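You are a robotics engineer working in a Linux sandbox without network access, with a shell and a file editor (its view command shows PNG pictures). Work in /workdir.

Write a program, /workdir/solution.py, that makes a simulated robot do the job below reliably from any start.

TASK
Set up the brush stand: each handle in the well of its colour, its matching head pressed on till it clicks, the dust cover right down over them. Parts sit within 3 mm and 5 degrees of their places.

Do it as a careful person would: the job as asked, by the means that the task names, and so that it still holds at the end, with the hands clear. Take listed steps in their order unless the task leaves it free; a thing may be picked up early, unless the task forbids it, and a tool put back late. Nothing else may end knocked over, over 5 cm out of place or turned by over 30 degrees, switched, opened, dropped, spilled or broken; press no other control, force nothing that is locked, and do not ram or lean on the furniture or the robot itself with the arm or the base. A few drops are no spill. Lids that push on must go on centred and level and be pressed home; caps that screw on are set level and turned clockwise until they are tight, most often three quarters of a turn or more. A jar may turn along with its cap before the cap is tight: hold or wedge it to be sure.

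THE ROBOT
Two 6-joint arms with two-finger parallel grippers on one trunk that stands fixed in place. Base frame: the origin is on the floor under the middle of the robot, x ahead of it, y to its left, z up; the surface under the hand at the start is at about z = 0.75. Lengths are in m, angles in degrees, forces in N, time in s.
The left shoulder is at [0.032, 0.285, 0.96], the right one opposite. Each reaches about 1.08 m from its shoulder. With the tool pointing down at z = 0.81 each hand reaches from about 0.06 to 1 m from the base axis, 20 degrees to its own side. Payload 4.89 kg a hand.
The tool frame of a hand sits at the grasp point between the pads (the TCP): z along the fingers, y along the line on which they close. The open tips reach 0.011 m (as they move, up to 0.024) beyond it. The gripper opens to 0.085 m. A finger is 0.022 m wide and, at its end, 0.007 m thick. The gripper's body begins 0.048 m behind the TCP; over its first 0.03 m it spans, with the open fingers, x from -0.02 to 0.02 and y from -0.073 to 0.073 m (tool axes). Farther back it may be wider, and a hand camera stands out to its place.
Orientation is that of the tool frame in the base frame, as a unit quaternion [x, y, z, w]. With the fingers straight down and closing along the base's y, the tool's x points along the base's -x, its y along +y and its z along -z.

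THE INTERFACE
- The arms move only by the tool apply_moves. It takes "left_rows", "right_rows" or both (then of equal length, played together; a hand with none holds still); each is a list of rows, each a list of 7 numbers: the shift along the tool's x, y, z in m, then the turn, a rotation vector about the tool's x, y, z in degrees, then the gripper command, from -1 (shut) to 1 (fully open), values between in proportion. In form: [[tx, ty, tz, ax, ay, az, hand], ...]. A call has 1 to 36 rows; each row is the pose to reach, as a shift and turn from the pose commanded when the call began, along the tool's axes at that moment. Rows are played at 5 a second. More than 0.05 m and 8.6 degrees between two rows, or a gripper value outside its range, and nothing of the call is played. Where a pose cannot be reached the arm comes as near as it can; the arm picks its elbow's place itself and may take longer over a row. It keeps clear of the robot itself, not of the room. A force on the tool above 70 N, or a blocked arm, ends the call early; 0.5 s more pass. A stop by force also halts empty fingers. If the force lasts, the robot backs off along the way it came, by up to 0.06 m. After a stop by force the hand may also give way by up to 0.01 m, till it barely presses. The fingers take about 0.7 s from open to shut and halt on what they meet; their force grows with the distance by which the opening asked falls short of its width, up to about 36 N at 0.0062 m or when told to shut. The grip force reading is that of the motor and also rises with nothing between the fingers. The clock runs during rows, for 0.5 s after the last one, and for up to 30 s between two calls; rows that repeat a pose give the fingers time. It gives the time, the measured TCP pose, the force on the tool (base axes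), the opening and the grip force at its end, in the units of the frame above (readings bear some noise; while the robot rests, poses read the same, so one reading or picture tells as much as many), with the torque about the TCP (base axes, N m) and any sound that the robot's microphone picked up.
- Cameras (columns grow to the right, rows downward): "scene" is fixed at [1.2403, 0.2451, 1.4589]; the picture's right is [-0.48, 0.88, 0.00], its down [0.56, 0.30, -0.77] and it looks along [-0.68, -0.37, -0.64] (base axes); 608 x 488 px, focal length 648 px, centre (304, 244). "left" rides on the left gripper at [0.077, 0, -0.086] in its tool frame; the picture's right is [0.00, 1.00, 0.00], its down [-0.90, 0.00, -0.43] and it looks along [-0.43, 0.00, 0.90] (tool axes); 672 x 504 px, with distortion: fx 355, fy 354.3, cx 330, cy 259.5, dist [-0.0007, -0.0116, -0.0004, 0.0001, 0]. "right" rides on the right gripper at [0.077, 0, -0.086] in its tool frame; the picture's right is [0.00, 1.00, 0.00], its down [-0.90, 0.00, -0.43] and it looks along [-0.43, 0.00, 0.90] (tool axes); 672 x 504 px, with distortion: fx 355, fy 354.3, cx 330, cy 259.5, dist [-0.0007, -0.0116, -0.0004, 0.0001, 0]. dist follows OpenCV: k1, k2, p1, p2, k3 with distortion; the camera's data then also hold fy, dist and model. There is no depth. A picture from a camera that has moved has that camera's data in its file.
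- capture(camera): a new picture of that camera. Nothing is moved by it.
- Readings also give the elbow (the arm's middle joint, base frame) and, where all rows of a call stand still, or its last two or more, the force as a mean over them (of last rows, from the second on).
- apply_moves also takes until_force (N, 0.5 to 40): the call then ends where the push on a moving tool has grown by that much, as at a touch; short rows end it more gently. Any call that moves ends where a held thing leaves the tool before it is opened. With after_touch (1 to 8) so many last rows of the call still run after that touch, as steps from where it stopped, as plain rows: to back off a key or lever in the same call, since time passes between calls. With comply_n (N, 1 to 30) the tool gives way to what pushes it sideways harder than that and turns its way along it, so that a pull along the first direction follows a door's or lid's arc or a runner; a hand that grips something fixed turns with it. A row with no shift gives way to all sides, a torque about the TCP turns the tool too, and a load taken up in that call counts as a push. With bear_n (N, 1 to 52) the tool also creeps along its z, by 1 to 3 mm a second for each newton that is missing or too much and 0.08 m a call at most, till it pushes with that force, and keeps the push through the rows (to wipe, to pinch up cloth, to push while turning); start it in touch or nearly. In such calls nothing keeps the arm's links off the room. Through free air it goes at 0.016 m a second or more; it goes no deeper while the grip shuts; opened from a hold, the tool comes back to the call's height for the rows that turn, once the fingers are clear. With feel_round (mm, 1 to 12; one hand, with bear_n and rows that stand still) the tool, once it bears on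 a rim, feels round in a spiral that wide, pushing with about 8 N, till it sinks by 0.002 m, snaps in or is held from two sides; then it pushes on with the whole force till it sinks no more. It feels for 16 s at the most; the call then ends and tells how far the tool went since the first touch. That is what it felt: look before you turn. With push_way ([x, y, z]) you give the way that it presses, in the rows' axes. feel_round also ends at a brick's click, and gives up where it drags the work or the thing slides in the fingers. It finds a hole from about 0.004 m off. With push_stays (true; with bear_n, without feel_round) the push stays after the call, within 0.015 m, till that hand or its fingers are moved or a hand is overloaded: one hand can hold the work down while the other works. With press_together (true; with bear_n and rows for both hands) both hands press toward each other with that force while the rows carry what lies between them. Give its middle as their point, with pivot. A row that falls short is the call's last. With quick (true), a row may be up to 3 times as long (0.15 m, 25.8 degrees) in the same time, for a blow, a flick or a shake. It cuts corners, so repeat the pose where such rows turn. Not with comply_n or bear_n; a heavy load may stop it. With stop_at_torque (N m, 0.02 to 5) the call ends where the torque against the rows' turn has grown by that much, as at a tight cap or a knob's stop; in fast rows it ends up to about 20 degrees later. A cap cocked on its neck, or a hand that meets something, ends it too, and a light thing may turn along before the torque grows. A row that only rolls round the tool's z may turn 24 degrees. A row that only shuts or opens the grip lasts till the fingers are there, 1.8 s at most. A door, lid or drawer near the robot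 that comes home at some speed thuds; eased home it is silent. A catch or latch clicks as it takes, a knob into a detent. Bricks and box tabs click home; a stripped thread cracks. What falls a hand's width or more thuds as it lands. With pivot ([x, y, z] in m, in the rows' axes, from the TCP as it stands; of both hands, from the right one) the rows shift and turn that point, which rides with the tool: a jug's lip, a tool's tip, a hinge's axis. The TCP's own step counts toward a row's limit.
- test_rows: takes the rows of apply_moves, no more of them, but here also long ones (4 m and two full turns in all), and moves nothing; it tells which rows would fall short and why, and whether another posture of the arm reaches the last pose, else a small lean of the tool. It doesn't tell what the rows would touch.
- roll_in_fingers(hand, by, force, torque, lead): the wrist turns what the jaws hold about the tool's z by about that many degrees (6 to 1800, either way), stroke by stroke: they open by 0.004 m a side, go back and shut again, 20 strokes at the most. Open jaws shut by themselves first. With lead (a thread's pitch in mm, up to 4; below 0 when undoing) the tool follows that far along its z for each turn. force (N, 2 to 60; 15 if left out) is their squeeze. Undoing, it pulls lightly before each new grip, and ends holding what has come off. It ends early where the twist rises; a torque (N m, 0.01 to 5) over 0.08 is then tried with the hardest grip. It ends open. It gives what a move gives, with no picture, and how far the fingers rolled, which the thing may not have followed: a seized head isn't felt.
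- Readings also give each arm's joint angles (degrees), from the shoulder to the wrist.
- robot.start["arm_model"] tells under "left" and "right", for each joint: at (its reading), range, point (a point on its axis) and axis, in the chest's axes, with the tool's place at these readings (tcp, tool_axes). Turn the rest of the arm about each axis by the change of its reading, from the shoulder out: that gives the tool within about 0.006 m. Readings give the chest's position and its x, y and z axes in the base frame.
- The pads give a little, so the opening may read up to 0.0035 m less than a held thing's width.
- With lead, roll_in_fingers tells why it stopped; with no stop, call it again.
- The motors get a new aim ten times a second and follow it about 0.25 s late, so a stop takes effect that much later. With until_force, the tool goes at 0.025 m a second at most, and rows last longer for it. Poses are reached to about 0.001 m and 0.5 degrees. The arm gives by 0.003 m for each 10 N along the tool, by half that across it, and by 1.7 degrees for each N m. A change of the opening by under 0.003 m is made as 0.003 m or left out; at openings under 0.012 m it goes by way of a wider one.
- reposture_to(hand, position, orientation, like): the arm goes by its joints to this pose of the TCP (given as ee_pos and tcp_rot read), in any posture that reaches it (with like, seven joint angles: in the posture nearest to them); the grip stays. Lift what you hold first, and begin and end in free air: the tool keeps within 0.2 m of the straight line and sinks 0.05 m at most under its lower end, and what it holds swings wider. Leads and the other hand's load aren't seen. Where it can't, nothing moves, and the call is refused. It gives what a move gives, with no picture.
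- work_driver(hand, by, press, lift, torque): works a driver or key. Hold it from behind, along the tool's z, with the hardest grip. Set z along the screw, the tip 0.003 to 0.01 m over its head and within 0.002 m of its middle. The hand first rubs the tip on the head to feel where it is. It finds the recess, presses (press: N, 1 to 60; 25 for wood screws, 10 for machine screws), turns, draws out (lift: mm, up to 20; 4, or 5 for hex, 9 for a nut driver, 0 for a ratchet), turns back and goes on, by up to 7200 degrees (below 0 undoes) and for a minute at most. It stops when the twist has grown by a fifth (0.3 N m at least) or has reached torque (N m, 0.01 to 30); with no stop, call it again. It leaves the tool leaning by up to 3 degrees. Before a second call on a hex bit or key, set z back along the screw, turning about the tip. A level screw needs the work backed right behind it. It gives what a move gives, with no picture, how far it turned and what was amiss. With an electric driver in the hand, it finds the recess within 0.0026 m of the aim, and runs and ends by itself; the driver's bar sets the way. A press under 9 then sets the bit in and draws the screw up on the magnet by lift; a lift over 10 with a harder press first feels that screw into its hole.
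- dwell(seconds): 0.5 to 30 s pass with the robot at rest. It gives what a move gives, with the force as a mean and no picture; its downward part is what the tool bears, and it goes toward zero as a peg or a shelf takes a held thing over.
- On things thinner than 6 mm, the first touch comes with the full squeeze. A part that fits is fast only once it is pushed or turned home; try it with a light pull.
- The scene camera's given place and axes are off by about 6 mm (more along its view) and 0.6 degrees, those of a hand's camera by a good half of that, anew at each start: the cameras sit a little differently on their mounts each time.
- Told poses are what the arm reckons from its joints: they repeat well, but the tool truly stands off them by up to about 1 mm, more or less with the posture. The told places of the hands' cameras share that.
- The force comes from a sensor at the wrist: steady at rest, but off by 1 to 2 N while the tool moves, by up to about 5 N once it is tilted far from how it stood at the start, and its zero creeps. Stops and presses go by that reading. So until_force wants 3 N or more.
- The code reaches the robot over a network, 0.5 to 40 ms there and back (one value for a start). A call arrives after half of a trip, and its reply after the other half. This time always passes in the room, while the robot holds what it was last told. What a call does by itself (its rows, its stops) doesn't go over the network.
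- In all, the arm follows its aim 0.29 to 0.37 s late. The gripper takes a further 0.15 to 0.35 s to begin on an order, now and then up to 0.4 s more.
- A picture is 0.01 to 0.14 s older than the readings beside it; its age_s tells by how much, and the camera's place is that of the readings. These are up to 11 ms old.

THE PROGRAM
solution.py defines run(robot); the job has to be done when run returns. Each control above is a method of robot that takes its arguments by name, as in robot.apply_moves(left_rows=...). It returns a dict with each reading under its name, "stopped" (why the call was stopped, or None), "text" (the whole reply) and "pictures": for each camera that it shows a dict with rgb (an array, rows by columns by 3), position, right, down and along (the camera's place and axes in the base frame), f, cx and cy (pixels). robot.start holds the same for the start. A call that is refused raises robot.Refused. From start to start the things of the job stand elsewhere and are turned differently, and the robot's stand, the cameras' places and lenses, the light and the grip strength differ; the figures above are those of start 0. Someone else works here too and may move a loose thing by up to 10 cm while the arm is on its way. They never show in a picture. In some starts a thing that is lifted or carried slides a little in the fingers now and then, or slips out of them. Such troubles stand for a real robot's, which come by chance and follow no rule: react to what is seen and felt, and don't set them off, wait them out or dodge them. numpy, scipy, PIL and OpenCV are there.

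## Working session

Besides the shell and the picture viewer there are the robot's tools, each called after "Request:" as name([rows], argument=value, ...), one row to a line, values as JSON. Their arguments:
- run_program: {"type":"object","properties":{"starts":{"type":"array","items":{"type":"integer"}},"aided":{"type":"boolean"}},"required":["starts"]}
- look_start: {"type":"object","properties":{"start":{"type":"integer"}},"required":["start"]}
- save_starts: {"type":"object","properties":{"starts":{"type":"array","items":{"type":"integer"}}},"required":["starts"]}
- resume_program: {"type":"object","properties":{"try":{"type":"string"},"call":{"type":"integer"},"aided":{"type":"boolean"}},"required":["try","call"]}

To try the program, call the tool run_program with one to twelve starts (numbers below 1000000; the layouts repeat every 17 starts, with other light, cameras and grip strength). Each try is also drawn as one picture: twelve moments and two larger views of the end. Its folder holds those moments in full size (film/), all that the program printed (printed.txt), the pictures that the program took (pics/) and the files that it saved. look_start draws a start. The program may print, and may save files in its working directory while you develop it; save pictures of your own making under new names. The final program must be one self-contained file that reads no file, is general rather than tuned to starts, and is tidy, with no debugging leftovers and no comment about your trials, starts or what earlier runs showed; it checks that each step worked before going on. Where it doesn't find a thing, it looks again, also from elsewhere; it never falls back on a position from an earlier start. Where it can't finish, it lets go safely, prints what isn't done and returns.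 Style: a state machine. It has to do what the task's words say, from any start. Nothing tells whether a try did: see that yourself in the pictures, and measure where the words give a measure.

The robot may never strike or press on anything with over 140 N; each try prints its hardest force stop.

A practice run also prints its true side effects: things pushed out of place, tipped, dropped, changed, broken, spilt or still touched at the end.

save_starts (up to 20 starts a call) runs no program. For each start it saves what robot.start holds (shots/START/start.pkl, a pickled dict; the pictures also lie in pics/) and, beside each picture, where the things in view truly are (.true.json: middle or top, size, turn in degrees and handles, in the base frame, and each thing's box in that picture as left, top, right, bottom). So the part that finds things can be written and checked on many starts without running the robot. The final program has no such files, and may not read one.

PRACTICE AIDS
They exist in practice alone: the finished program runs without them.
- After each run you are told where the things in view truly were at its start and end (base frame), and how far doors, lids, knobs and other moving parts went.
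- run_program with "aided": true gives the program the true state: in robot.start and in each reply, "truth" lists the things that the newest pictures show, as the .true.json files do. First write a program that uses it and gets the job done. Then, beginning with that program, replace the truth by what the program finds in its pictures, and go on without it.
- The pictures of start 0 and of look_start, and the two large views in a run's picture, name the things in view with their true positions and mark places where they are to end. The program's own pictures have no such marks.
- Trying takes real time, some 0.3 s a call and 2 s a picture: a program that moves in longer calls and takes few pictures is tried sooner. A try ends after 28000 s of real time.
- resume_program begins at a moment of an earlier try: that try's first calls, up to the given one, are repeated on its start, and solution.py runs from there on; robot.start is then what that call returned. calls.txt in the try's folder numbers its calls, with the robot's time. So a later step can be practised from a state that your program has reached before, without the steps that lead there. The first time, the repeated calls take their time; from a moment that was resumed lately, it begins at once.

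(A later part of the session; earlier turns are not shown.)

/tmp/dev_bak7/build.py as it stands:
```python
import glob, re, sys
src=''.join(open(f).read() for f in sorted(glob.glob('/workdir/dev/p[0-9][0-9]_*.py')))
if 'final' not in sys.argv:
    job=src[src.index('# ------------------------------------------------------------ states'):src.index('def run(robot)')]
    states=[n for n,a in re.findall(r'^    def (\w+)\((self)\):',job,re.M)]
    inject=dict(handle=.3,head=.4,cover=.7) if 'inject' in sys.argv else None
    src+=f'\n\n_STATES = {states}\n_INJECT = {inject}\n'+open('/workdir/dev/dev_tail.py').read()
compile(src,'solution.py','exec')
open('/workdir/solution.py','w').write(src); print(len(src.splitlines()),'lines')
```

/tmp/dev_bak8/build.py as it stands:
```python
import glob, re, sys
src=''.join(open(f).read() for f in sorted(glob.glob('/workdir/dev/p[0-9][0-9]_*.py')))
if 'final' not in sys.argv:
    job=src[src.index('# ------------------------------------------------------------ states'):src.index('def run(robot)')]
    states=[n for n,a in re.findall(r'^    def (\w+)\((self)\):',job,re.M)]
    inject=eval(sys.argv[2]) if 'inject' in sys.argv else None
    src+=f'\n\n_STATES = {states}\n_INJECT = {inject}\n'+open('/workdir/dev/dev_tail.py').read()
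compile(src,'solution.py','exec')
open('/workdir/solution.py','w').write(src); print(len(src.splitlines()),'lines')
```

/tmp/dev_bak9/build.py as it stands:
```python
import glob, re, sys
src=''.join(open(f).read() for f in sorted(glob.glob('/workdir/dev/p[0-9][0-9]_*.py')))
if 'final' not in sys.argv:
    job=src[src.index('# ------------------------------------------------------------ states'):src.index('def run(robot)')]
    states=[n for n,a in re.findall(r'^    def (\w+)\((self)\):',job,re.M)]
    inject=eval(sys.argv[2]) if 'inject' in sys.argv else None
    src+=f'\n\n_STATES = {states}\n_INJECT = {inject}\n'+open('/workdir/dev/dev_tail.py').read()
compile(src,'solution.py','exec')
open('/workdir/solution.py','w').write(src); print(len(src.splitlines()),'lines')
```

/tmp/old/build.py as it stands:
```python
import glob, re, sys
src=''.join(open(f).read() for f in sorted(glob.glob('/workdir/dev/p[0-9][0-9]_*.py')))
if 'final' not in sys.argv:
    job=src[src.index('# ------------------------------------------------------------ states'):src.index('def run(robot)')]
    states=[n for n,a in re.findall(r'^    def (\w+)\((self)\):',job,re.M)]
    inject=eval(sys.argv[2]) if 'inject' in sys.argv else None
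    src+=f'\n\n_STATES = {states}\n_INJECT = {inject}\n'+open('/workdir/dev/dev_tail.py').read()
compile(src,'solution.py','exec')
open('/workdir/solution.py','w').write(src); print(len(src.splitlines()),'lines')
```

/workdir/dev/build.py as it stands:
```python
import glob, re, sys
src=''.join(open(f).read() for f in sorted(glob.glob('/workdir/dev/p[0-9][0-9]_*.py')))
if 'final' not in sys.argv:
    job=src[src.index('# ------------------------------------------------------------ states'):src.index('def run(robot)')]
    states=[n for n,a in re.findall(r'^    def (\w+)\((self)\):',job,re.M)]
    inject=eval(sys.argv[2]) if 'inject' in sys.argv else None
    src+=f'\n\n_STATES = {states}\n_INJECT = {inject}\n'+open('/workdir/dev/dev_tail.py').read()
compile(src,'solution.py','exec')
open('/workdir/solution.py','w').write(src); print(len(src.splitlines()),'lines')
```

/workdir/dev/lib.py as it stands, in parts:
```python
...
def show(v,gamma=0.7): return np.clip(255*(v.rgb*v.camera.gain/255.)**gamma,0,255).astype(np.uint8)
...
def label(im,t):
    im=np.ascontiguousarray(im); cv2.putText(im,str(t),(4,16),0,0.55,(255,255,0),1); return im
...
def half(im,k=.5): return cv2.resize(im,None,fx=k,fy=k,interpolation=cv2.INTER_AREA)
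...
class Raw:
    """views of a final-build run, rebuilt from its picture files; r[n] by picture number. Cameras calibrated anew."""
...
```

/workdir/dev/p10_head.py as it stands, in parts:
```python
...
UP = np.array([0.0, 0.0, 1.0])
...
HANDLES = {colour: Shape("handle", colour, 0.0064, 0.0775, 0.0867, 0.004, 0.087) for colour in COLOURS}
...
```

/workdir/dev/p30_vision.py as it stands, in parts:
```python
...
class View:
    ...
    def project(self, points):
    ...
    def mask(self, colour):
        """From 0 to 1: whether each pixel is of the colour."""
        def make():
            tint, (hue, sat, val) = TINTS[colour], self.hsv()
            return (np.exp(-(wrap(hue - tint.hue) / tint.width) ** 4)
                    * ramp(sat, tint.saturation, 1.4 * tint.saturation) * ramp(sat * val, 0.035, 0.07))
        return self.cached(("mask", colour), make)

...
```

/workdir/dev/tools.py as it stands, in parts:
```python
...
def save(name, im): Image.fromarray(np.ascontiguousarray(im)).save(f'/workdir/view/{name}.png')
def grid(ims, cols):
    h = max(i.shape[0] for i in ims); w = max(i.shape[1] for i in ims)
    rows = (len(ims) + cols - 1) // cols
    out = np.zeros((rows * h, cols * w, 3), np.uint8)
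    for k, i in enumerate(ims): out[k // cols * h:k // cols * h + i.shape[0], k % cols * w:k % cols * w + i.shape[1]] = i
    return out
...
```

```bash
cd /workdir/dev; cat p50_room.py; cat lib.py | head -150; ls ../runs | tail -30
```

```text
# ---------------------------------------------------------------- what stands on the table

Solid = namedtuple("Solid", "centre axes half radius")


def capsule(start, end, radius):
    length = np.linalg.norm(end - start)
    return Solid((start + end) / 2, frame_along((end - start) / length if length else UP), UP * length / 2, radius)


def block(slab, size, low, high, along=0.0, across=0.0):
    """A box that is turned like the slab, between two heights above its centre."""
    return Solid(slab.at(along, across, (low + high) / 2), slab.axes(), np.array([*size, high - low]) / 2, 0.0)


def board_solids(board, size):
    """A board's floor and the four sides of its rim."""
    (length, width), floor = size, BOARD_FLOOR - BOARD_RIM
    solids = [block(board, size, -BOARD_RIM, floor)]
    for sign in (-1, 1):
        solids += [block(board, (length, 0.005), floor, 0.0005, across=sign * (width / 2 - 0.0022)),
                   block(board, (0.005, width), floor, 0.0005, along=sign * (length / 2 - 0.0022))]
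    return solids


def rod_solids(rod, tuft_margin):
    shape = rod.shape
    if not shape.tuft_radius:
        return [capsule(rod.at(0.004), rod.at(shape.length - 0.004), shape.radius)]
    widest = shape.length - shape.tuft_radius
    neck = (shape.gold_end + widest) / 2
    return [capsule(rod.at(0.004), rod.at(shape.gold_end), shape.radius + 0.0005),
            capsule(rod.at(neck), rod.at(neck), (shape.gold_radius + shape.tuft_radius) / 2 + tuft_margin),
            capsule(rod.at(widest), rod.at(widest), shape.tuft_radius + tuft_margin)]


def knob_of(cover):
    return Rod(KNOB, cover.at(0.0, up=-KNOB_HEIGHT), cover.up)


def distances(solids, points):
    """From each point to the nearest of the solids; negative inside."""
    points = np.asarray(points, np.float32)
    flat, nearest = points.reshape(-1, 3).T.copy(), np.full(points.size // 3, np.inf, np.float32)
    for centre, axes, half, radius in solids:
        outside = np.abs(np.float32(axes.T) @ flat - np.float32(centre @ axes)[:, None]) - np.float32(half)[:, None]
        beyond = np.sqrt(np.square(np.maximum(outside, 0)).sum(axis=0))
        np.minimum(nearest, beyond + np.minimum(outside.max(axis=0), 0) - radius, out=nearest)
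    return nearest.reshape(points.shape[:-1])


def body_balls(hand, opening, positions, rotations, load=None):
    """The arm, the hand and its load as balls: their centres at each tool pose, and their radii."""
    riding = hand_balls(round(opening, 3))
    riding = np.concatenate([riding, load.balls()]) if load else riding
    centres = positions[..., None, :] + riding[:, :3] @ np.swapaxes(rotations, -1, -2)
    centres = np.concatenate([centres, posture(hand, positions, rotations).balls], axis=-2)
    return np.float32(centres), np.append(riding[:, 3], ARM_RADII)


def clearance(solids, centres, radii):
    """For each pose, the least distance of its balls from the solids."""
    return (distances(solids, centres) - radii).min(axis=-1)


class Room:
    """Where the things of the job were last seen."""

    def __init__(self):
        self.table_z = TABLE_Z
        self.stand = self.board = self.cover = self.cover_home = None
        self.rods = {}
        self.cups = {}
        self.seated = {}
        self.unseen_height = self.leeway = 0.0
        self.cover_wanted_aside = False

    def set_stand(self, stand):
        self.stand, self.table_z = stand, stand.centre[2] - STAND_HEIGHT

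    def seat(self, shape):
        """A part's place in the finished stand, as its handle was seen to stand there."""
        if shape == KNOB:
            return Rod(KNOB, self.stand.centre + (COVER_HEIGHT - WELL_DEPTH) * UP, UP)
        foot = self.stand.well(shape.colour) - WELL_DEPTH * UP + self.seated.get(HANDLES[shape.colour], 0.0)
        return Rod(shape, foot + (shape.kind == "head") * HANDLES[shape.colour].body_end * UP, UP)

    def place_of(self, shape):
        if shape == KNOB:
            return self.cover and knob_of(self.cover)
        return self.seat(shape) if shape in self.seated else self.rods.get(shape)

    def neighbours(self, rod):
        return [other for other in self.rods.values()
                if other.shape != rod.shape and np.linalg.norm(other.base - rod.base) < 0.1]

    def topmost(self):
        """The seated parts whose tops show: not the handles on which a head sits or may sit."""
        def covered(handle):
            head = self.place_of(HEADS[handle.colour])
            return head is None or self.near_stand(head)

        return [shape for shape in self.seated if shape.kind == "head" or not covered(shape)]

    def is_home(self, shape):
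        """Whether a part was last seen in its seat."""
        rod, seat = self.place_of(shape), self.seat(shape)
        error = rod.at(shape.body_end) - seat.at(shape.body_end)
        if shape == KNOB:
            turned = wrap(self.cover.yaw - self.stand.yaw, 180)
            return np.linalg.norm(error) < 0.005 and abs(error[2]) < 0.0028 and abs(turned) < 5
        return np.linalg.norm(error) < 0.003 and abs(error[2]) < 0.0022 and angle_between(rod.axis, UP) < 5

    def cover_in_the_way(self):
        """Whether the cover is wanted aside, or has come to rest by the stand or on it without being right down."""
        if not self.cover or self.is_home(KNOB):
            return False
        return self.cover_wanted_aside or bool(self.cover_home and self.near_stand(knob_of(self.cover)))

    def cover_aside(self):
        """The cover on the table beside its first place, on the side away from the stand."""
        x, y, _ = (self.cover_home or self.cover).centre
        return Slab(np.array([x - 0.045, y + np.copysign(0.28, y - self.stand.centre[1]),
                              self.table_z + COVER_HEIGHT + KNOB_HEIGHT]), 90.0)

    def cover_hinders(self, point, reach):
        """Whether the cover stands near a point and has not been set aside yet."""
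        return bool(self.cover and distances(self.cover_solids(), point) < reach
                    and np.linalg.norm(self.cover.centre - self.cover_aside().centre) > 0.06)

    def near_stand(self, rod):
        """Whether a part may be caught in the stand or among its brushes."""
        apart = np.linalg.norm((self.stand.wells() - rod.base)[:, :2], axis=1).min()
        return apart < (0.14 if rod.shape == KNOB else 0.012)

    def over_stand(self, point):
        return bool(np.linalg.norm((self.stand.wells() - point)[:, :2], axis=1).min() < 0.045)

    def could_hold(self, rod):
        """Whether a part can really be there: not in mid air, in the table or in the other part of its colour."""
        handle, head = (rod if shape == rod.shape else self.place_of(shape)
                        for shape in (HANDLES[rod.shape.colour], HEADS[rod.shape.colour]))
        if handle and head and distances([capsule(*handle.at([0.0, handle.shape.body_end - 0.014]), 0.009)],
                                         head.at(np.linspace(0.0, head.shape.gold_end, 8))).min() < 0:
            return False
        lowest = rod.at([0.0, rod.shape.gold_end])[:, 2].min() - self.table_z
        return lowest > -0.008 and (lowest < 0.036 or self.over_stand(rod.base))

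    def set_seated(self, shape):
        self.rods.pop(shape, None)
        self.seated[shape] = np.zeros(3)

    def pick_up(self, shape):
        self.rods.pop(shape, None)
        if shape == KNOB:
            self.cover_home, self.cover = self.cover_home or self.cover, None

    def put_down(self, load, position, rotation):
        rod = load.rod.carried(position, rotation)
        if rod.shape == KNOB:
            self.cover, self.cover_wanted_aside = load.cover(position, rotation), False
        elif rod.shape not in self.seated:
            self.rods[rod.shape] = rod

    def handle_board(self):
        """The board that the handles stood on, by the row of its cups."""
        if len(self.cups) < 2:
            return None
        feet = np.array(list(self.cups.values()))
        row = Slab(feet.mean(axis=0), azimuth(np.linalg.svd(feet - feet.mean(axis=0))[2][0]) % 180)
        return Slab(row.at(0.0, -CUPS_AHEAD, BOARD_RIM - BOARD_FLOOR), row.yaw)

    def landmarks(self):
        """Points that are known to lie over the table."""
        points = [rod.base for rod in self.rods.values()]
        for slab, size in [(self.stand, FLANGE_SIZE), (self.board, BOARD_SIZE), (self.cover, COVER_SIZE),
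                           (self.handle_board(), HANDLE_BOARD_SIZE)]:
            if slab:
                points += list(slab.at(*rectangle_sides(size, (2, 0))[0].T))
        return np.array(points)

    def solids(self, *without):
        """Everything to keep clear of, but for the given parts. Drawers may stand out under the table's edge."""
        front = self.landmarks()[:, 0].min() - 0.09 if self.stand else 0.0
        table = Slab(np.array([front + 1.0, 0.0, self.table_z]), 0.0)
        return [block(table, (2.0, 4.0), -1.0, 0.0), block(table, (4.0, 4.0), -1.0, -0.03)] + self.things(*without)

    def things(self, *without):
        solids = []
        if self.stand:
            solids += [block(self.stand, BLOCK_SIZE, -STAND_HEIGHT, 0.0),
                       block(self.stand, FLANGE_SIZE, -STAND_HEIGHT, -WELL_DEPTH)]
        if self.board:
            pegs = self.board.at(PEG_PITCH * np.arange(-2, 3), 0.0, BOARD_FLOOR - BOARD_RIM)
            solids += board_solids(self.board, BOARD_SIZE)
            solids += [capsule(peg, peg + (PEG_TOP - BOARD_FLOOR - 0.003) * UP, 0.004) for peg in pegs]
        if handle_board := self.handle_board():
            solids += board_solids(handle_board, HANDLE_BOARD_SIZE)
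            solids += [capsule(foot, foot + 0.014 * UP, 0.0125) for foot in self.cups.values()]
        if self.cover and KNOB not in without:
            solids += self.cover_solids()
        for shape in {**self.rods, **self.seated}:
            if shape not in (*without, KNOB):
                solids += rod_solids(self.place_of(shape), -0.0005 if shape in self.seated else 0.001)
        return solids

    def cover_solids(self):
        return [block(self.cover, COVER_SIZE, -KNOB_HEIGHT - COVER_HEIGHT, -KNOB_HEIGHT),
                capsule(*knob_of(self.cover).at([0.0, KNOB_HEIGHT - 0.008]), KNOB_RADIUS + 0.002)]

    def bounds(self):
        """Where the hands have no business: among things not yet found, and behind the things of the job.

        The leeway lets them go a little farther behind, for a part that cannot be reached otherwise."""
        bounds = [block(Slab(self.table_z * UP, 0.0), (4.0, 4.0), -1.0, self.unseen_height)] * bool(self.unseen_height)
        if self.stand:
            rear = [*self.stand.wells(), *(rod.base for rod in self.rods.values())]
            rear += [cover.centre for cover in (self.cover, self.cover_home) if cover]
            wall = Slab(np.array([max(point[0] for point in rear) + self.leeway + 0.55, 0.0, self.table_z]), 0.0)
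            bounds.append(block(wall, (1.0, 4.0), 0.0, 1.0))
        return bounds
import sys, glob, pickle, time
from tools import load, save, grid, zoom
import numpy as np
np.set_printoptions(suppress=True, linewidth=200, precision=2)
for f in sorted(glob.glob('/workdir/dev/p[0-9][0-9]_*.py')): exec(compile(open(f).read(), f, 'exec'), globals())
def views(run, hand):
    out={}; cam=None
    for f in sorted(glob.glob(f'/workdir/runs/{run}/shot*_{hand}_*.pkl')):
        o=pickle.load(open(f,'rb')); p=o['pictures'][hand]; P=np.array(o[hand+'_ee_pos']); R=Rot.from_quat(o[hand+'_tcp_rot']).as_matrix()
        cam=cam or Camera(p,P,R); out[o['tag']]=View(p,cam,P,R,o[hand+'_gripper_width'])
    return out
def truth(run):
    by={}
    for t in pickle.load(open(f'/workdir/runs/{run}/truth.pkl','rb')): by.setdefault(t['name'],[]).append(t)
    return by
NAMES=dict(pink='powder',teal='blusher',purple='contour',yellow='blending',blue='shader')
def calibrated(run,hand):
    V=views(run,hand); S=[]; 
    for t,v in V.items():
        if 'stand' not in t: continue
        if not S:
            s=find_stand(v,.792,3)
            if s: balance_white(v,s)
        s=find_stand(v,.792,5)
        s=s and fit_stand([v],s,True)
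        if s is None: continue
        if S and s.colours!=st.colours: s=Stand(s.centre,s.yaw+180,s.colours[::-1])
        st=s; S.append((v,ring_centres(v,s)))
    st=calibrate(v.camera,S,st,.1)
    for v in V.values(): v.place_camera()
    return V,st
def show(v,gamma=0.7): return np.clip(255*(v.rgb*v.camera.gain/255.)**gamma,0,255).astype(np.uint8)
from PIL import Image
def SH(k): return KNOB if k[0]=='cover' else (HANDLES if k[0]=='handle' else HEADS)[k[1]]
class Rec:
    """recorded views of a run: r[n] is the View taken at call n; .info its record"""
    def __init__(s,run):
        s.dir=glob.glob(f'/workdir/runs/{run}*')[0]; s.rec=pickle.load(open(s.dir+'/rec.pkl','rb')); s.cams={}
        for h,d in s.rec['cameras'].items():
            c=Camera.__new__(Camera); vars(c).update(d); s.cams[h]=c
        s.files=[f for f in sorted(glob.glob(s.dir+'/pics/*.png'),key=lambda f:int(f.split('/')[-1].split('_')[0])) if not f.split('/')[-1].startswith('000')]
        s.info={v['n']:v for v in s.rec['views']}; s.index={v['n']:k for k,v in enumerate(s.rec['views'])}; s.calls={c['n']:c for c in s.rec['calls']}
    def __getitem__(s,n):
        i=s.info[n]; f=s.files[s.index[n]]; assert i['hand'] in f
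        v=View(dict(rgb=np.array(Image.open(f).convert('RGB')),f=i['focal'][0],fy=i['focal'][1],cx=i['centre'][0],cy=i['centre'][1],dist=i['dist']),s.cams[i['hand']],i['position'],i['rotation'],i['opening'])
        v.info=i; v.n=n; return v
    def of(s,state,kind=None): return [n for n,i in s.info.items() if i['state']==state and (kind is None or (i['part'] and i['part'][0]==kind))]
    def between(s,a,b): return [s[n] for n in s.info if a<=n<=b]
def room_at(v):
    i=v.info; r=Room()
    if i['stand']: r.set_stand(Stand(*i['stand']))
    r.rods={SH(k):Rod(SH(k),*x) for k,x in i['rods'].items()}; r.seated={SH(k):np.zeros(3) for k in i['seated']}
    r.cups={HANDLES[c]:x for c,x in i['cups'].items()}
    r.board=i['board'] and Slab(*i['board']); r.cover=i['cover'] and Slab(*i['cover']); return r
def load_at(v):
    b,a,s,w=v.info['load']; return Load(Rod(SH(v.info['part']),b,a),s,w)
def label(im,t):
    im=np.ascontiguousarray(im); cv2.putText(im,str(t),(4,16),0,0.55,(255,255,0),1); return im
def mark(im,v,pts,col=(0,255,0)):
    im=np.ascontiguousarray(im)
    for p in v.project(np.array(pts)).reshape(-1,2): cv2.circle(im,(int(round(p[0])),int(round(p[1]))),1,col,-1)
    return im
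def half(im,k=.5): return cv2.resize(im,None,fx=k,fy=k,interpolation=cv2.INTER_AREA)
def key_of(sh): return 'dust cover' if sh==KNOB else 'handle#'+sh.colour if sh.kind=='handle' else NAMES[sh.colour]+' brush head'
def groups(r,states):
    out=[];last=None
    for n,i in r.info.items():
        if i['state'] in states:
            if last and n-last[0]<=3 and last[1]==(i['state'],i['part']) and len(out[-1])<3: out[-1].append(n)
            else: out.append([n])
            last=(n,(i['state'],i['part']))
    return out
import json
class Raw:
    """views of a final-build run, rebuilt from its picture files; r[n] by picture number. Cameras calibrated anew."""
    def __init__(s,run):
        s.dir=glob.glob(f'/workdir/runs/{run}*')[0]; s.files={}; s.cams={}
        for f in sorted(glob.glob(s.dir+'/pics/*.png'),key=lambda f:int(f.split('/')[-1].split('_')[0])):
            n,h=f.split('/')[-1][:-4].split('_')[:2]
            if int(n) and h in MIRROR: s.files[int(n)]=(h,f)
        l=np.radians(CAMERA_LEAN); s.stand=None
        for h in MIRROR:
            c=Camera.__new__(Camera); j=json.load(open(f'{s.dir}/pics/000_{h}.json')); R=tool_rotation(0,0)
            c.told_axes=R.T@np.array([j['right'],j['down'],j['along']]).T; c.told_place=CAMERA_PLACE.copy(); c.correction=np.zeros(6); c.gain=np.ones(3,np.float32); s.cams[h]=c
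        for h in MIRROR:
            ns=[n for n,(hh,_) in s.files.items() if hh==h][:9]; S=[]
            for n in ns:
                v=s[n]; st=spot_stand(v,.792)
                if st and np.linalg.norm(v.eye-st.centre)<.33: S.append((v,ring_centres(v,st))); last=st
            if len(S)>2: s.stand=calibrate(s.cams[h],S,s.stand or last,.0016 if s.stand else .2) or s.stand
    def __getitem__(s,n):
        h,f=s.files[n]; j=json.load(open(f[:-4]+'.json')); c=s.cams[h]
        R=Rot.from_matrix(np.array([j['right'],j['down'],j['along']]).T@c.told_axes.T).as_matrix()
        v=View(dict(j,rgb=np.array(Image.open(f).convert('RGB'))),c,np.array(j['position'])-R@c.told_place,R,.03); v.n=n; return v
    def between(s,a,b): return [s[n] for n in s.files if a<=n<=b]
034_start5022
034_start5023
034_start5024
035_start5021
036_start5021
037_start5021
038_start6001
038_start6002
038_start6003
038_start6004
038_start6005
038_start6006
038_start6007
038_start6008
038_start6009
038_start6010
038_start6011
038_start6012
039_start6013
039_start6014
039_start6015
039_start6016
039_start6017
039_start6018
039_start6019
039_start6020
039_start6021
039_start6022
039_start6023
039_start6024
```

```bash
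cd /workdir/dev; ls ../runs/039_start6013 ../runs/039_start6013/film; cat ../runs/039_start6023/printed.txt | head -40; cat > t_end.py <<'EOF'
from lib import *
ims=[]
for s in range(6013,6025):
    d=f'/workdir/runs/039_start{s}'
    fs=sorted(glob.glob(d+'/pics/*.png'),key=lambda f:int(f.split('/')[-1].split('_')[0]))
    # last inspection before the cover: pick the picture with the most ring colour among the last 14
    r=Raw(f'039_start{s}')
    best=None
    for n in list(r.files)[-14:]:
        v=r[n]
        if r.stand is None: continue
        d0=np.linalg.norm(v.eye-r.stand.centre)
        px=v.project(r.stand.centre[None]+0.04*UP)[0]
        if not (200<px[0]<470 and 130<px[1]<380): continue
        sc=sum(min(v.mask(c).sum(),2500) for c in HANDLES)
        if best is None or sc>best[0]: best=(sc,n,v,px)
    _,n,v,px=best
    im=show(v); x,y=int(px[0]),int(px[1])
    x0=int(np.clip(x-200,0,672-400)); y0=int(np.clip(y-170,0,504-300))
    ims.append(label(im[y0:y0+300,x0:x0+400],f'{s} pic {n}'))
save('a',grid(ims,4))
EOF
python3 t_end.py
```

```text
../runs/039_start6013:
calls.txt
film
film.png
pics
printed.txt
solution.py

../runs/039_start6013/film:
00_0s.png
01_28s.png
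02_55s.png
03_73s.png
04_101s.png
05_131s.png
06_171s.png
07_219s.png
08_282s.png
09_336s.png
10_426s.png
11_532s.png
Setback: the teal head has swung round in the fingers
Setback: the teal head slipped out of the fingers
Setback: the teal head is not where it was seen
Setback: not in sight: teal head
Setback: not in sight: teal head
Setback: not in sight: teal head
Setback: not in sight: teal head
Setback: not in sight: teal head
Not in place: teal head, dust cover
```

View /workdir/view/a.png

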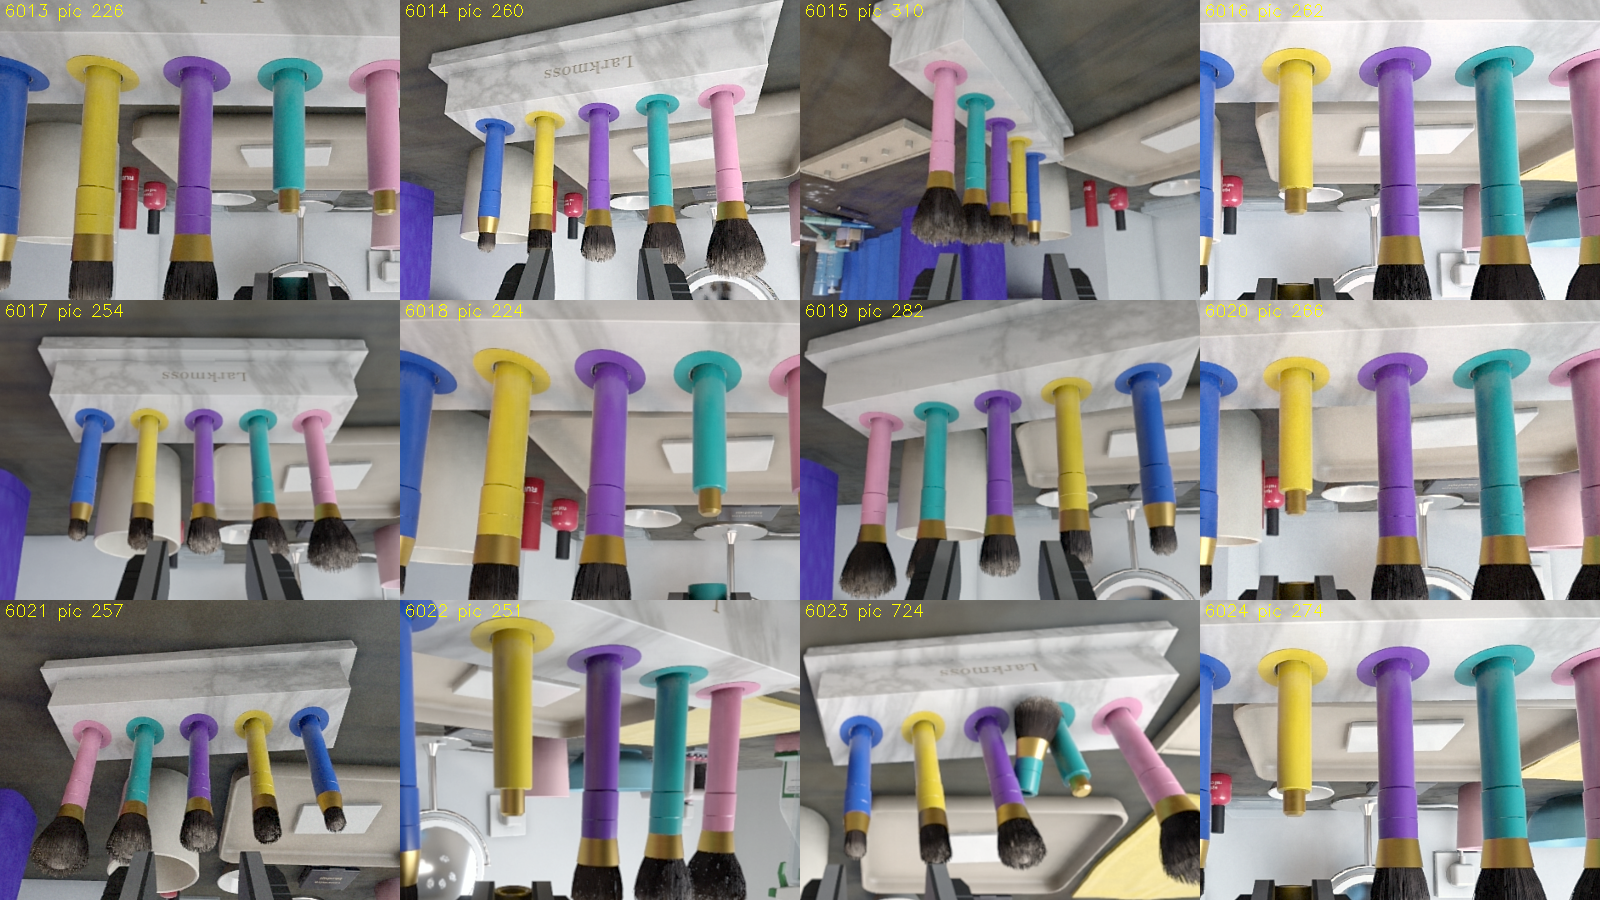

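```bash
cd /workdir/dev; cat p10_head.py | sed -n 1,138p; cat p60_arm.py
```

```text
"""Set up the brush stand: handles into their wells, heads onto the handles, the cover over them."""
import itertools
from collections import Counter, namedtuple
from dataclasses import dataclass, field, replace
from functools import lru_cache

import cv2
import numpy as np
from scipy.optimize import least_squares, linear_sum_assignment
from scipy.spatial.transform import Rotation as Rot

UP = np.array([0.0, 0.0, 1.0])
TABLE_Z = 0.75

# Colours of the things of the job. Yellow is wide enough to take in gold, which it resembles in warm light.
Tint = namedtuple("Tint", "hue width saturation edge_hue")
TINTS = {"blue": Tint(222, 19, 0.3, 222), "yellow": Tint(48, 19, 0.36, 48), "purple": Tint(268, 20, 0.28, 268),
         "teal": Tint(178, 22, 0.3, 182), "pink": Tint(332, 27, 0.13, 310), "gold": Tint(35, 9, 0.36, 39)}
COLOURS = ("blue", "yellow", "purple", "teal", "pink")

# Their sizes, in m.
STAND_HEIGHT, WELL_PITCH, WELL_DEPTH, RING_RADIUS = 0.042, 0.038, 0.030, 0.0134
BLOCK_SIZE, FLANGE_SIZE = (0.196, 0.052), (0.214, 0.070)
BOARD_SIZE, BOARD_FLOOR, BOARD_RIM, PEG_TOP, PEG_PITCH = (0.220, 0.060), 0.008, 0.0105, 0.016, 0.042
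HANDLE_BOARD_SIZE, CUPS_AHEAD = (0.235, 0.170), 0.051
COVER_SIZE, COVER_HEIGHT, KNOB_RADIUS, KNOB_HEIGHT = (0.204, 0.060), 0.148, 0.012, 0.022
COVER_INSETS = [(0.0024, 0.0024, 0.0005), (0.006, 0.006, 0.004)]


@dataclass(frozen=True)
class Shape:
    """A turned part: a coloured body, then a gold piece, then (on a head) the bristles."""
    kind: str
    colour: str
    radius: float
    body_end: float
    gold_end: float
    gold_radius: float
    length: float
    tuft_radius: float = 0.0

    def __str__(self):
        return "dust cover" if self.kind == "cover" else f"{self.colour} {self.kind}"


HANDLES = {colour: Shape("handle", colour, 0.0064, 0.0775, 0.0867, 0.004, 0.087) for colour in COLOURS}
HEADS = {colour: Shape("head", colour, 0.007, 0.018, 0.0285, ferrule, length, tuft)
         for colour, ferrule, length, tuft in [
             ("blue", 0.0053, 0.041, 0.0052), ("yellow", 0.007, 0.047, 0.0075), ("purple", 0.0078, 0.049, 0.0105),
             ("teal", 0.0082, 0.055, 0.0125), ("pink", 0.0082, 0.060, 0.0155)]}
KNOB = Shape("cover", "gold", KNOB_RADIUS, KNOB_HEIGHT, KNOB_HEIGHT, KNOB_RADIUS, KNOB_HEIGHT)


# ---------------------------------------------------------------- geometry

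def unit(v):
    v = np.asarray(v, float)
    return v / np.maximum(np.linalg.norm(v, axis=-1, keepdims=True), 1e-12)


def dot(a, b):
    return np.sum(a * b, axis=-1, keepdims=True)


def heading(degrees):
    angle = np.radians(degrees)
    return np.stack([np.cos(angle), np.sin(angle), np.zeros_like(angle)], axis=-1)


def azimuth(v):
    return float(np.degrees(np.arctan2(v[1], v[0])))


def wrap(degrees, period=360.0):
    return (degrees + period / 2) % period - period / 2


def angle_between(a, b):
    return float(np.degrees(np.arccos(np.clip(unit(a) @ unit(b), -1, 1))))


def turn(axis, degrees):
    return Rot.from_rotvec(unit(axis) * np.radians(degrees)).as_matrix()


def frame_along(axis):
    """Axes whose third is the given one and whose first points as far down as it can."""
    side = unit(np.cross(UP, axis)) if abs(axis[2]) < 0.999 else unit(np.cross(axis, [1.0, 0.0, 0.0]))
    return np.column_stack([np.cross(side, axis), side, axis])


@dataclass
class Rod:
    """A handle, a head or the knob in space: the middle of its lower end and the way from there to its tip."""
    shape: Shape
    base: np.ndarray
    axis: np.ndarray

    def at(self, s):
        return self.base + np.multiply.outer(s, self.axis)

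    @property
    def upright(self):
        return self.shape == KNOB or self.axis[2] > 0.9

    def carried(self, position, rotation):
        """From a tool's axes into the base frame."""
        return Rod(self.shape, position + rotation @ self.base, rotation @ self.axis)

    def relative(self, position, rotation):
        """From the base frame into a tool's axes."""
        return Rod(self.shape, rotation.T @ (self.base - position), rotation.T @ self.axis)


@dataclass
class Slab:
    """Something oblong: the middle of its top, the way of its long side and, if it leans, its own up."""
    centre: np.ndarray
    yaw: float
    up: np.ndarray = field(default_factory=UP.copy, kw_only=True)

    def axes(self):
        along = unit(np.cross(heading(self.yaw + 90), self.up))
        return np.column_stack([along, np.cross(self.up, along), self.up])

    def at(self, along, across=0.0, up=0.0):
        return self.centre + np.stack(np.broadcast_arrays(along, across, up), axis=-1) @ self.axes().T


@dataclass
class Stand(Slab):
    colours: tuple = ()

    def wells(self):
        return self.at(WELL_PITCH * np.arange(-2, 3))

    def well(self, colour):
        return self.wells()[self.colours.index(colour)]


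# ---------------------------------------------------------------- moving an arm

class Trouble(Exception):
    """A step did not go as it should."""


@dataclass
class Load:
    """What a hand holds, in its tool frame. The side is the cover's long way. A loose head may swing any way."""
    rod: Rod
    side: np.ndarray
    width: float
    loose: bool = False

    def foot(self):
        """The middle of the end that goes first into the seat."""
        return self.rod.at(-COVER_HEIGHT * (self.rod.shape == KNOB))

    def cover(self, position, rotation):
        """The held cover in the base frame."""
        return Slab(position + rotation @ self.rod.at(KNOB_HEIGHT), azimuth(rotation @ self.side))

    def slide_down(self, distance):
        self.rod.base = self.rod.at(-distance)

    def balls(self):
        shape = self.rod.shape
        if shape == KNOB:
            half = np.array([*COVER_SIZE, 0.0]) / 2
            axes = np.stack([self.side, np.cross(self.rod.axis, self.side), self.rod.axis])
            points = self.rod.base + box_points(np.array([-half - COVER_HEIGHT * UP, half]), 0.02) @ axes
            return np.column_stack([points, np.zeros(len(points))])
        if self.loose:
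            return np.array([[*self.rod.at(shape.body_end / 2), shape.length - shape.body_end / 2]])
        s = np.linspace(shape.radius, shape.length - max(shape.radius, shape.tuft_radius), 9)
        return np.column_stack([self.rod.at(s), np.linspace(shape.radius, max(shape.radius, shape.tuft_radius), 9)])


class Arm:
    """One arm with its hand camera. The aim is the pose last commanded, from which rows are counted."""

    def __init__(self, robot, hand, room):
        self.robot, self.hand, self.room = robot, hand, room
        self.snaps = 0
        self.take_readings(robot.start)
        self.aim, self.aim_rotation = self.position, self.rotation
        self.opening = FULL_OPENING
        self.camera = Camera(robot.start["pictures"][hand], self.position, self.rotation)
        self.calibrated = False
        self.load = None

    def take_readings(self, reply):
        self.position = np.array(reply[f"{self.hand}_ee_pos"], float)
        self.rotation = Rot.from_quat(reply[f"{self.hand}_tcp_rot"]).as_matrix()
        self.width = reply[f"{self.hand}_gripper_width"]
        self.snaps += "heard: snap" in reply["text"]

    def natural_yaw(self, point):
        return azimuth(point - ARM_BASE * MIRROR[self.hand])

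    def holds(self):
        """Whether the fingers still stand apart on something."""
        return self.opening == 0 and self.width > 0.005

    def view(self):
        picture = self.robot.capture(camera=self.hand)["pictures"][self.hand]
        return View(picture, self.camera, self.position, self.rotation, self.width)

    def play(self, positions, rotations, **options):
        """Send poses as the rows of one call; gives the reason why it was stopped, if it was."""
        shifts = (positions - self.aim) @ self.aim_rotation
        turns = Rot.from_matrix(self.aim_rotation.T @ rotations).as_rotvec(degrees=True)
        rows = np.column_stack([shifts, turns, np.full(len(shifts), 2 * self.opening / FULL_OPENING - 1)])
        reply = self.robot.apply_moves(**{f"{self.hand}_rows": rows.tolist()}, **options)
        self.take_readings(reply)
        self.aim, self.aim_rotation = positions[-1], rotations[-1]
        return reply["stopped"]

    def follow_readings(self):
        """Take the aim to be the measured pose or, if only a joint's friction parts them, to be nearer to it."""
        shift, swing = self.position - self.aim, Rot.from_matrix(self.rotation @ self.aim_rotation.T).as_rotvec()
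        share = 0.4 if np.linalg.norm(shift) < 0.0015 and np.linalg.norm(swing) < 0.011 else 1.0
        self.aim = self.aim + share * shift
        self.aim_rotation = Rot.from_rotvec(share * swing).as_matrix() @ self.aim_rotation

    def check_load(self):
        if self.load and not self.holds():
            raise Trouble(f"the {self.load.rod.shape} slipped out of the fingers")

    def follow(self, positions, rotations):
        """Go through poses in free air and come to rest at the last."""
        while len(positions):
            turned = Rot.from_matrix(self.aim_rotation.T @ rotations[:34]).magnitude()
            count = int(np.argmax(np.append(turned, np.pi) > 2.5))
            rows = [*range(count)] + [count - 1] * 2 * (count == len(positions))
            allowed = 0.006 + 0.03 * np.linalg.norm(positions[count - 1] - self.aim)
            stopped = self.play(positions[rows], rotations[rows])
            astray = np.linalg.norm(self.position - self.aim) > allowed
            self.follow_readings()
            self.check_load()
            if stopped or astray:
                raise Trouble(f"the {self.hand} arm did not get through: {stopped or 'it fell short'}")
            positions, rotations = positions[count:], rotations[count:]

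    def line(self, position, rotation, step):
        rotation = self.aim_rotation if rotation is None else rotation
        swing = Rot.from_matrix(rotation @ self.aim_rotation.T).as_rotvec()
        count = int(np.ceil(max(np.linalg.norm(position - self.aim) / step, np.linalg.norm(swing) / 0.1, 1)))
        parts = np.arange(1, count + 1)[:, None] / count
        return self.aim + parts * (position - self.aim), Rot.from_rotvec(parts * swing).as_matrix() @ self.aim_rotation

    def move(self, position, rotation=None, step=0.02):
        self.follow(*self.line(position, rotation, step))

    def touch(self, position, force, step=0.003):
        """Go straight toward a position until the push has grown by the force; tells whether it met something."""
        start, way = self.aim, unit(position - self.aim)
        positions, rotations = self.line(position, None, step)
        for rows in np.array_split(np.arange(len(positions)), -(-len(positions) // 36)):
            stopped = self.play(positions[rows], rotations[rows], until_force=force)
            touched = bool(stopped) and "was asked" in stopped
            if touched:
                self.aim = start + way * ((self.position - start) @ way)
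            elif stopped:
                self.follow_readings()
            self.check_load()
            if touched:
                return True
            if stopped:
                raise Trouble(f"the {self.hand} arm did not get through: {stopped}")
        held_back = (position - self.position) @ way > 0.0025
        if held_back:
            self.move(self.position)
        return held_back

    def set_opening(self, opening):
        self.opening = float(np.clip(opening, 0, FULL_OPENING))
        self.play(np.tile(self.aim, (5, 1)), np.tile(self.aim_rotation, (5, 1, 1)))

    def balls(self, positions, rotations, opening=None):
        opening = (self.load.width if self.load else self.opening) if opening is None else opening
        return body_balls(self.hand, opening, positions, rotations, self.load)

    def path(self, corners, rotation):
        """Poses along straight legs; on the second one the wrist's joints turn evenly to the new rotation."""
        step, degrees = (0.022, 5.5) if self.load else (0.04, 7.5)
        ends = posture(self.hand, np.array(corners[1:3]), np.array([self.aim_rotation, rotation])).wrist_angles
        fine = rotations_from(self.hand, np.linspace(*ends, 41))
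        swept = 40 * np.degrees(Rot.from_matrix(np.swapaxes(fine[:-1], 1, 2) @ fine[1:]).magnitude().max())
        positions, angles = [], []
        for leg, (start, end) in enumerate(zip(corners, corners[1:])):
            count = int(np.ceil(max(np.linalg.norm(end - start) / step, (leg == 1) * max(swept / degrees, 1))))
            positions.append(np.linspace(start, end, count + 1)[1:])
            angles.append(np.linspace(ends[int(leg > 1)], ends[int(leg > 0)], count + 1)[1:])
        return np.concatenate(positions), rotations_from(self.hand, np.concatenate(angles))

    def ways(self, start, end):
        """Corners of ways between two points, the better ones first.

        A load may drop, so it is kept low and away from the table's edge."""
        low, high = sorted([start[2], end[2]])
        levels, edge = high + np.array([0.0, 0.015, 0.03, 0.06, 0.1, 0.15, 0.2]), 0.0
        if self.load:
            levels = np.append(np.arange(low, high - 0.015, 0.02), levels)
            edge = min(start[0], end[0], self.room.landmarks()[:, 0].min() + 0.04)
        ways = [] if self.load else [(0.0, [start, start, end, end])]
        for level, *backs in itertools.product(levels, (0.0, 0.05, 0.12), (0.0, 0.045, 0.065, 0.09, 0.15)):
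            first, last = (np.array([*point[:2], level]) - back * heading(self.natural_yaw(point) / 2)
                           for point, back in zip((start, end), backs))
            beyond_edge = max(edge - min(first[0], last[0]), 0.0)
            cost = level * (3 if self.load else 1) + 3 * backs[0] + backs[1] + 12 * beyond_edge
            ways.append((cost, [start, first, last, np.array([*last[:2], max(level, end[2])]), end]))
        return [corners for _, corners in sorted(ways, key=lambda way: way[0])]

    def travel(self, position, rotation, opening=None):
        """Go to a pose by a way that keeps clear of everything known, setting the opening as it goes.

        What is nearer than the margin at either end may be that near there, but less and less so on the way."""
        def gaps(positions, rotations):
            balls = self.balls(positions, rotations, None if opening is None else max(opening, self.opening))
            return np.array([clearance([solid], *balls) for solid in solids])

        solids, margin = self.room.solids() + self.room.bounds(), 0.015 if self.load else 0.02
        ends = np.array([self.aim, position])
        at_ends = gaps(ends, np.array([self.aim_rotation, rotation]))[:, None]
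        best = (-0.55, None)
        for corners in self.ways(*ends):
            positions, rotations = self.path(corners, rotation)
            if np.all(np.isfinite(posture(self.hand, positions, rotations).strain)):
                gone = np.linalg.norm(positions[:, None] - ends, axis=2)
                wanted = np.minimum((at_ends - 0.001 + 0.1 * gone).min(axis=2), margin)
                spare = np.min((gaps(positions, rotations) - wanted) / np.maximum(np.abs(wanted), 0.002))
                best = max(best, (spare, (positions, rotations)), key=lambda item: item[0])
                if spare >= 0:
                    break
        if best[1] is None:
            raise Trouble(f"the {self.hand} arm has no free way")
        self.opening = self.opening if opening is None else opening
        self.follow(*best[1])

    def viewpoints(self, target, wishes, part=None, opening=0.03):
        """For each wish (yaw, pitch, distance) the nearest free pose from which the camera sees the target."""
        grid = np.array(list(itertools.product(self.natural_yaw(target) + np.arange(-90, 91, 15),
                                               (-15, 0, 15, 28, 40, 50), (0.16, 0.19, 0.23, 0.28, 0.35, 0.44))))
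        rotations = np.array([tool_rotation(yaw, pitch) for yaw, pitch, _ in grid])
        lean = np.radians(CAMERA_LEAN - 7)
        sights = rotations @ np.array([-np.sin(lean), 0.0, np.cos(lean)])
        positions = target - grid[:, 2:] * sights - rotations @ CAMERA_PLACE
        costs = posture(self.hand, positions, rotations).strain
        near = np.flatnonzero(np.isfinite(costs))
        rays = target - sights[near, None] * np.arange(0.012, 0.15, 0.006)[:, None]
        costs[near] += 4 * (1 - ramp(distances(self.room.solids(part), rays).min(axis=1), -0.004, 0.006))
        poses, solids = [], self.room.solids() + self.room.bounds()
        for wish in wishes:
            total = costs + np.linalg.norm((grid - wish) / [25, 18, 0.07], axis=1)
            order = np.argsort(total)[:min(len(near), 120)]
            for batch in np.array_split(order, 10):
                free = batch[clearance(solids, *self.balls(positions[batch], rotations[batch], opening)) > 0.022]
                if len(free):
                    poses.append((positions[free[0]], rotations[free[0]]))
                    costs = costs + 4 * (1 - ramp(np.linalg.norm(sights - sights[free[0]], axis=1), 0.15, 0.55))
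                    break
        return poses

    def look(self, target, wishes, part=None):
        """Pictures of a target from near the wished viewpoints."""
        opening = None if self.load else 0.03
        views = []
        for position, rotation in self.viewpoints(target, wishes, part, opening):
            self.travel(position, rotation, opening)
            views.append(self.view())
        return views

    def park(self):
        position, rotation = np.array([0.5, -0.46, 1.08]) * MIRROR[self.hand], tool_rotation(0.0, 5.0)
        if np.linalg.norm(position - self.aim) > 0.01:
            self.travel(position, rotation)
```

```bash
cd /workdir/dev; sed -n 205,262p ../runs/039_start6023/calls.txt | cut -c1-150; cat resume_cfg.py; ls ../runs/039_start6023/pics/*.png | sed 's/.*\///' | sort -n | awk -F_ '$1>215 && $1<330' | tr '\n' ' '
```

```text
205 415.5 s apply_moves
206 415.5 s capture
207 418.2 s apply_moves
208 418.2 s capture
209 421.8 s apply_moves
210 421.8 s capture
211 424.5 s apply_moves
212 424.5 s capture
213 427.1 s apply_moves
214 427.1 s capture
215 430.6 s apply_moves
216 430.6 s capture
217 433.2 s apply_moves
218 433.2 s capture
219 435.7 s apply_moves
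220 435.7 s capture
221 439.1 s apply_moves
222 442.6 s apply_moves
223 442.6 s capture
224 445.2 s apply_moves
225 445.2 s capture
226 447.7 s apply_moves
227 447.7 s capture
228 450.4 s apply_moves
229 453.7 s apply_moves
230 453.8 s capture
231 456.0 s apply_moves
232 456.0 s capture
233 458.7 s apply_moves
234 458.7 s capture
235 462.0 s apply_moves
236 462.1 s capture
237 464.3 s apply_moves
238 464.3 s capture
239 466.6 s apply_moves
240 466.6 s capture
241 470.1 s apply_moves
242 470.2 s capture
243 472.8 s apply_moves
244 472.8 s capture
245 475.1 s apply_moves
246 475.1 s capture
247 480.3 s apply_moves
248 480.3 s capture
249 483.2 s apply_moves
250 483.2 s capture
251 485.8 s apply_moves
252 485.9 s capture
253 490.8 s apply_moves
254 490.8 s capture
255 493.0 s apply_moves
256 493.1 s capture
257 495.3 s apply_moves
258 495.3 s capture
259 499.0 s apply_moves
260 499.0 s capture
261 502.5 s apply_moves
262 502.5 s capture
"""resume_cfg.py RUN 'extra dict' : dev build for resuming a final-build run, with its calibration preloaded"""
from lib import *
import subprocess
r=Raw(sys.argv[1]); d=dict(most=0,**eval(sys.argv[2]))
d['cams']={h:[x.tolist() for x in (*c.mount(),c.gain)] for h,c in r.cams.items()}; d['stand0']=(r.stand.centre.tolist(),float(r.stand.yaw),r.stand.colours)
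subprocess.run(['python3','build.py','inject',repr(d)])
217_right.png 222_right.png 228_right.png 230_right.png 232_right.png 234_right.png 236_right.png 238_right.png 241_right.png 243_right.png 245_right.png 247_right.png 249_right.png 251_right.png 253_right.png 255_right.png 258_right.png 261_left.png 263_left.png 265_left.png 268_right.png 270_right.png 273_right.png 275_right.png 277_right.png 279_right.png 281_right.png 283_right.png 285_right.png 287_right.png 290_right.png 292_right.png 294_right.png 296_right.png 298_right.png 300_right.png 302_right.png 304_right.png 310_right.png 319_right.png 321_right.png 323_right.png 325_right.png 327_right.png 329_right.png 
```

```bash
cd /workdir/dev; sed -n 185,206p ../runs/039_start6023/calls.txt | cut -c1-100 | tr '\n' ';'; cat > t_ud.py <<'EOF'
from lib import *
r=Raw('039_start6023')
ns=[n for n in r.files if 217<=n<=258]
save('a',grid([label(half(show(r[n]),.45),n) for n in ns],6))
print(ns, r.stand)
EOF
python3 t_ud.py
```

```text
185 377.6 s apply_moves;186 384.0 s apply_moves;187 384.0 s capture;188 386.4 s apply_moves;189 390.6 s apply_moves;190 392.6 s apply_moves;191 395.5 s apply_moves;192 395.5 s capture;193 398.1 s apply_moves;194 398.1 s capture;195 400.6 s apply_moves;196 400.6 s capture;197 404.1 s apply_moves;198 404.1 s capture;199 406.4 s apply_moves;200 406.4 s capture;201 408.6 s apply_moves;202 408.7 s capture;203 412.8 s apply_moves;204 412.8 s capture;205 415.5 s apply_moves;206 415.5 s capture;[217, 222, 228, 230, 232, 234, 236, 238, 241, 243, 245, 247, 249, 251, 253, 255, 258] Stand(centre=array([ 0.8 , -0.12,  0.79]), yaw=np.float64(95.43606818258017), up=array([0., 0., 1.]), colours=('blue', 'yellow', 'purple', 'teal', 'pink'))
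```

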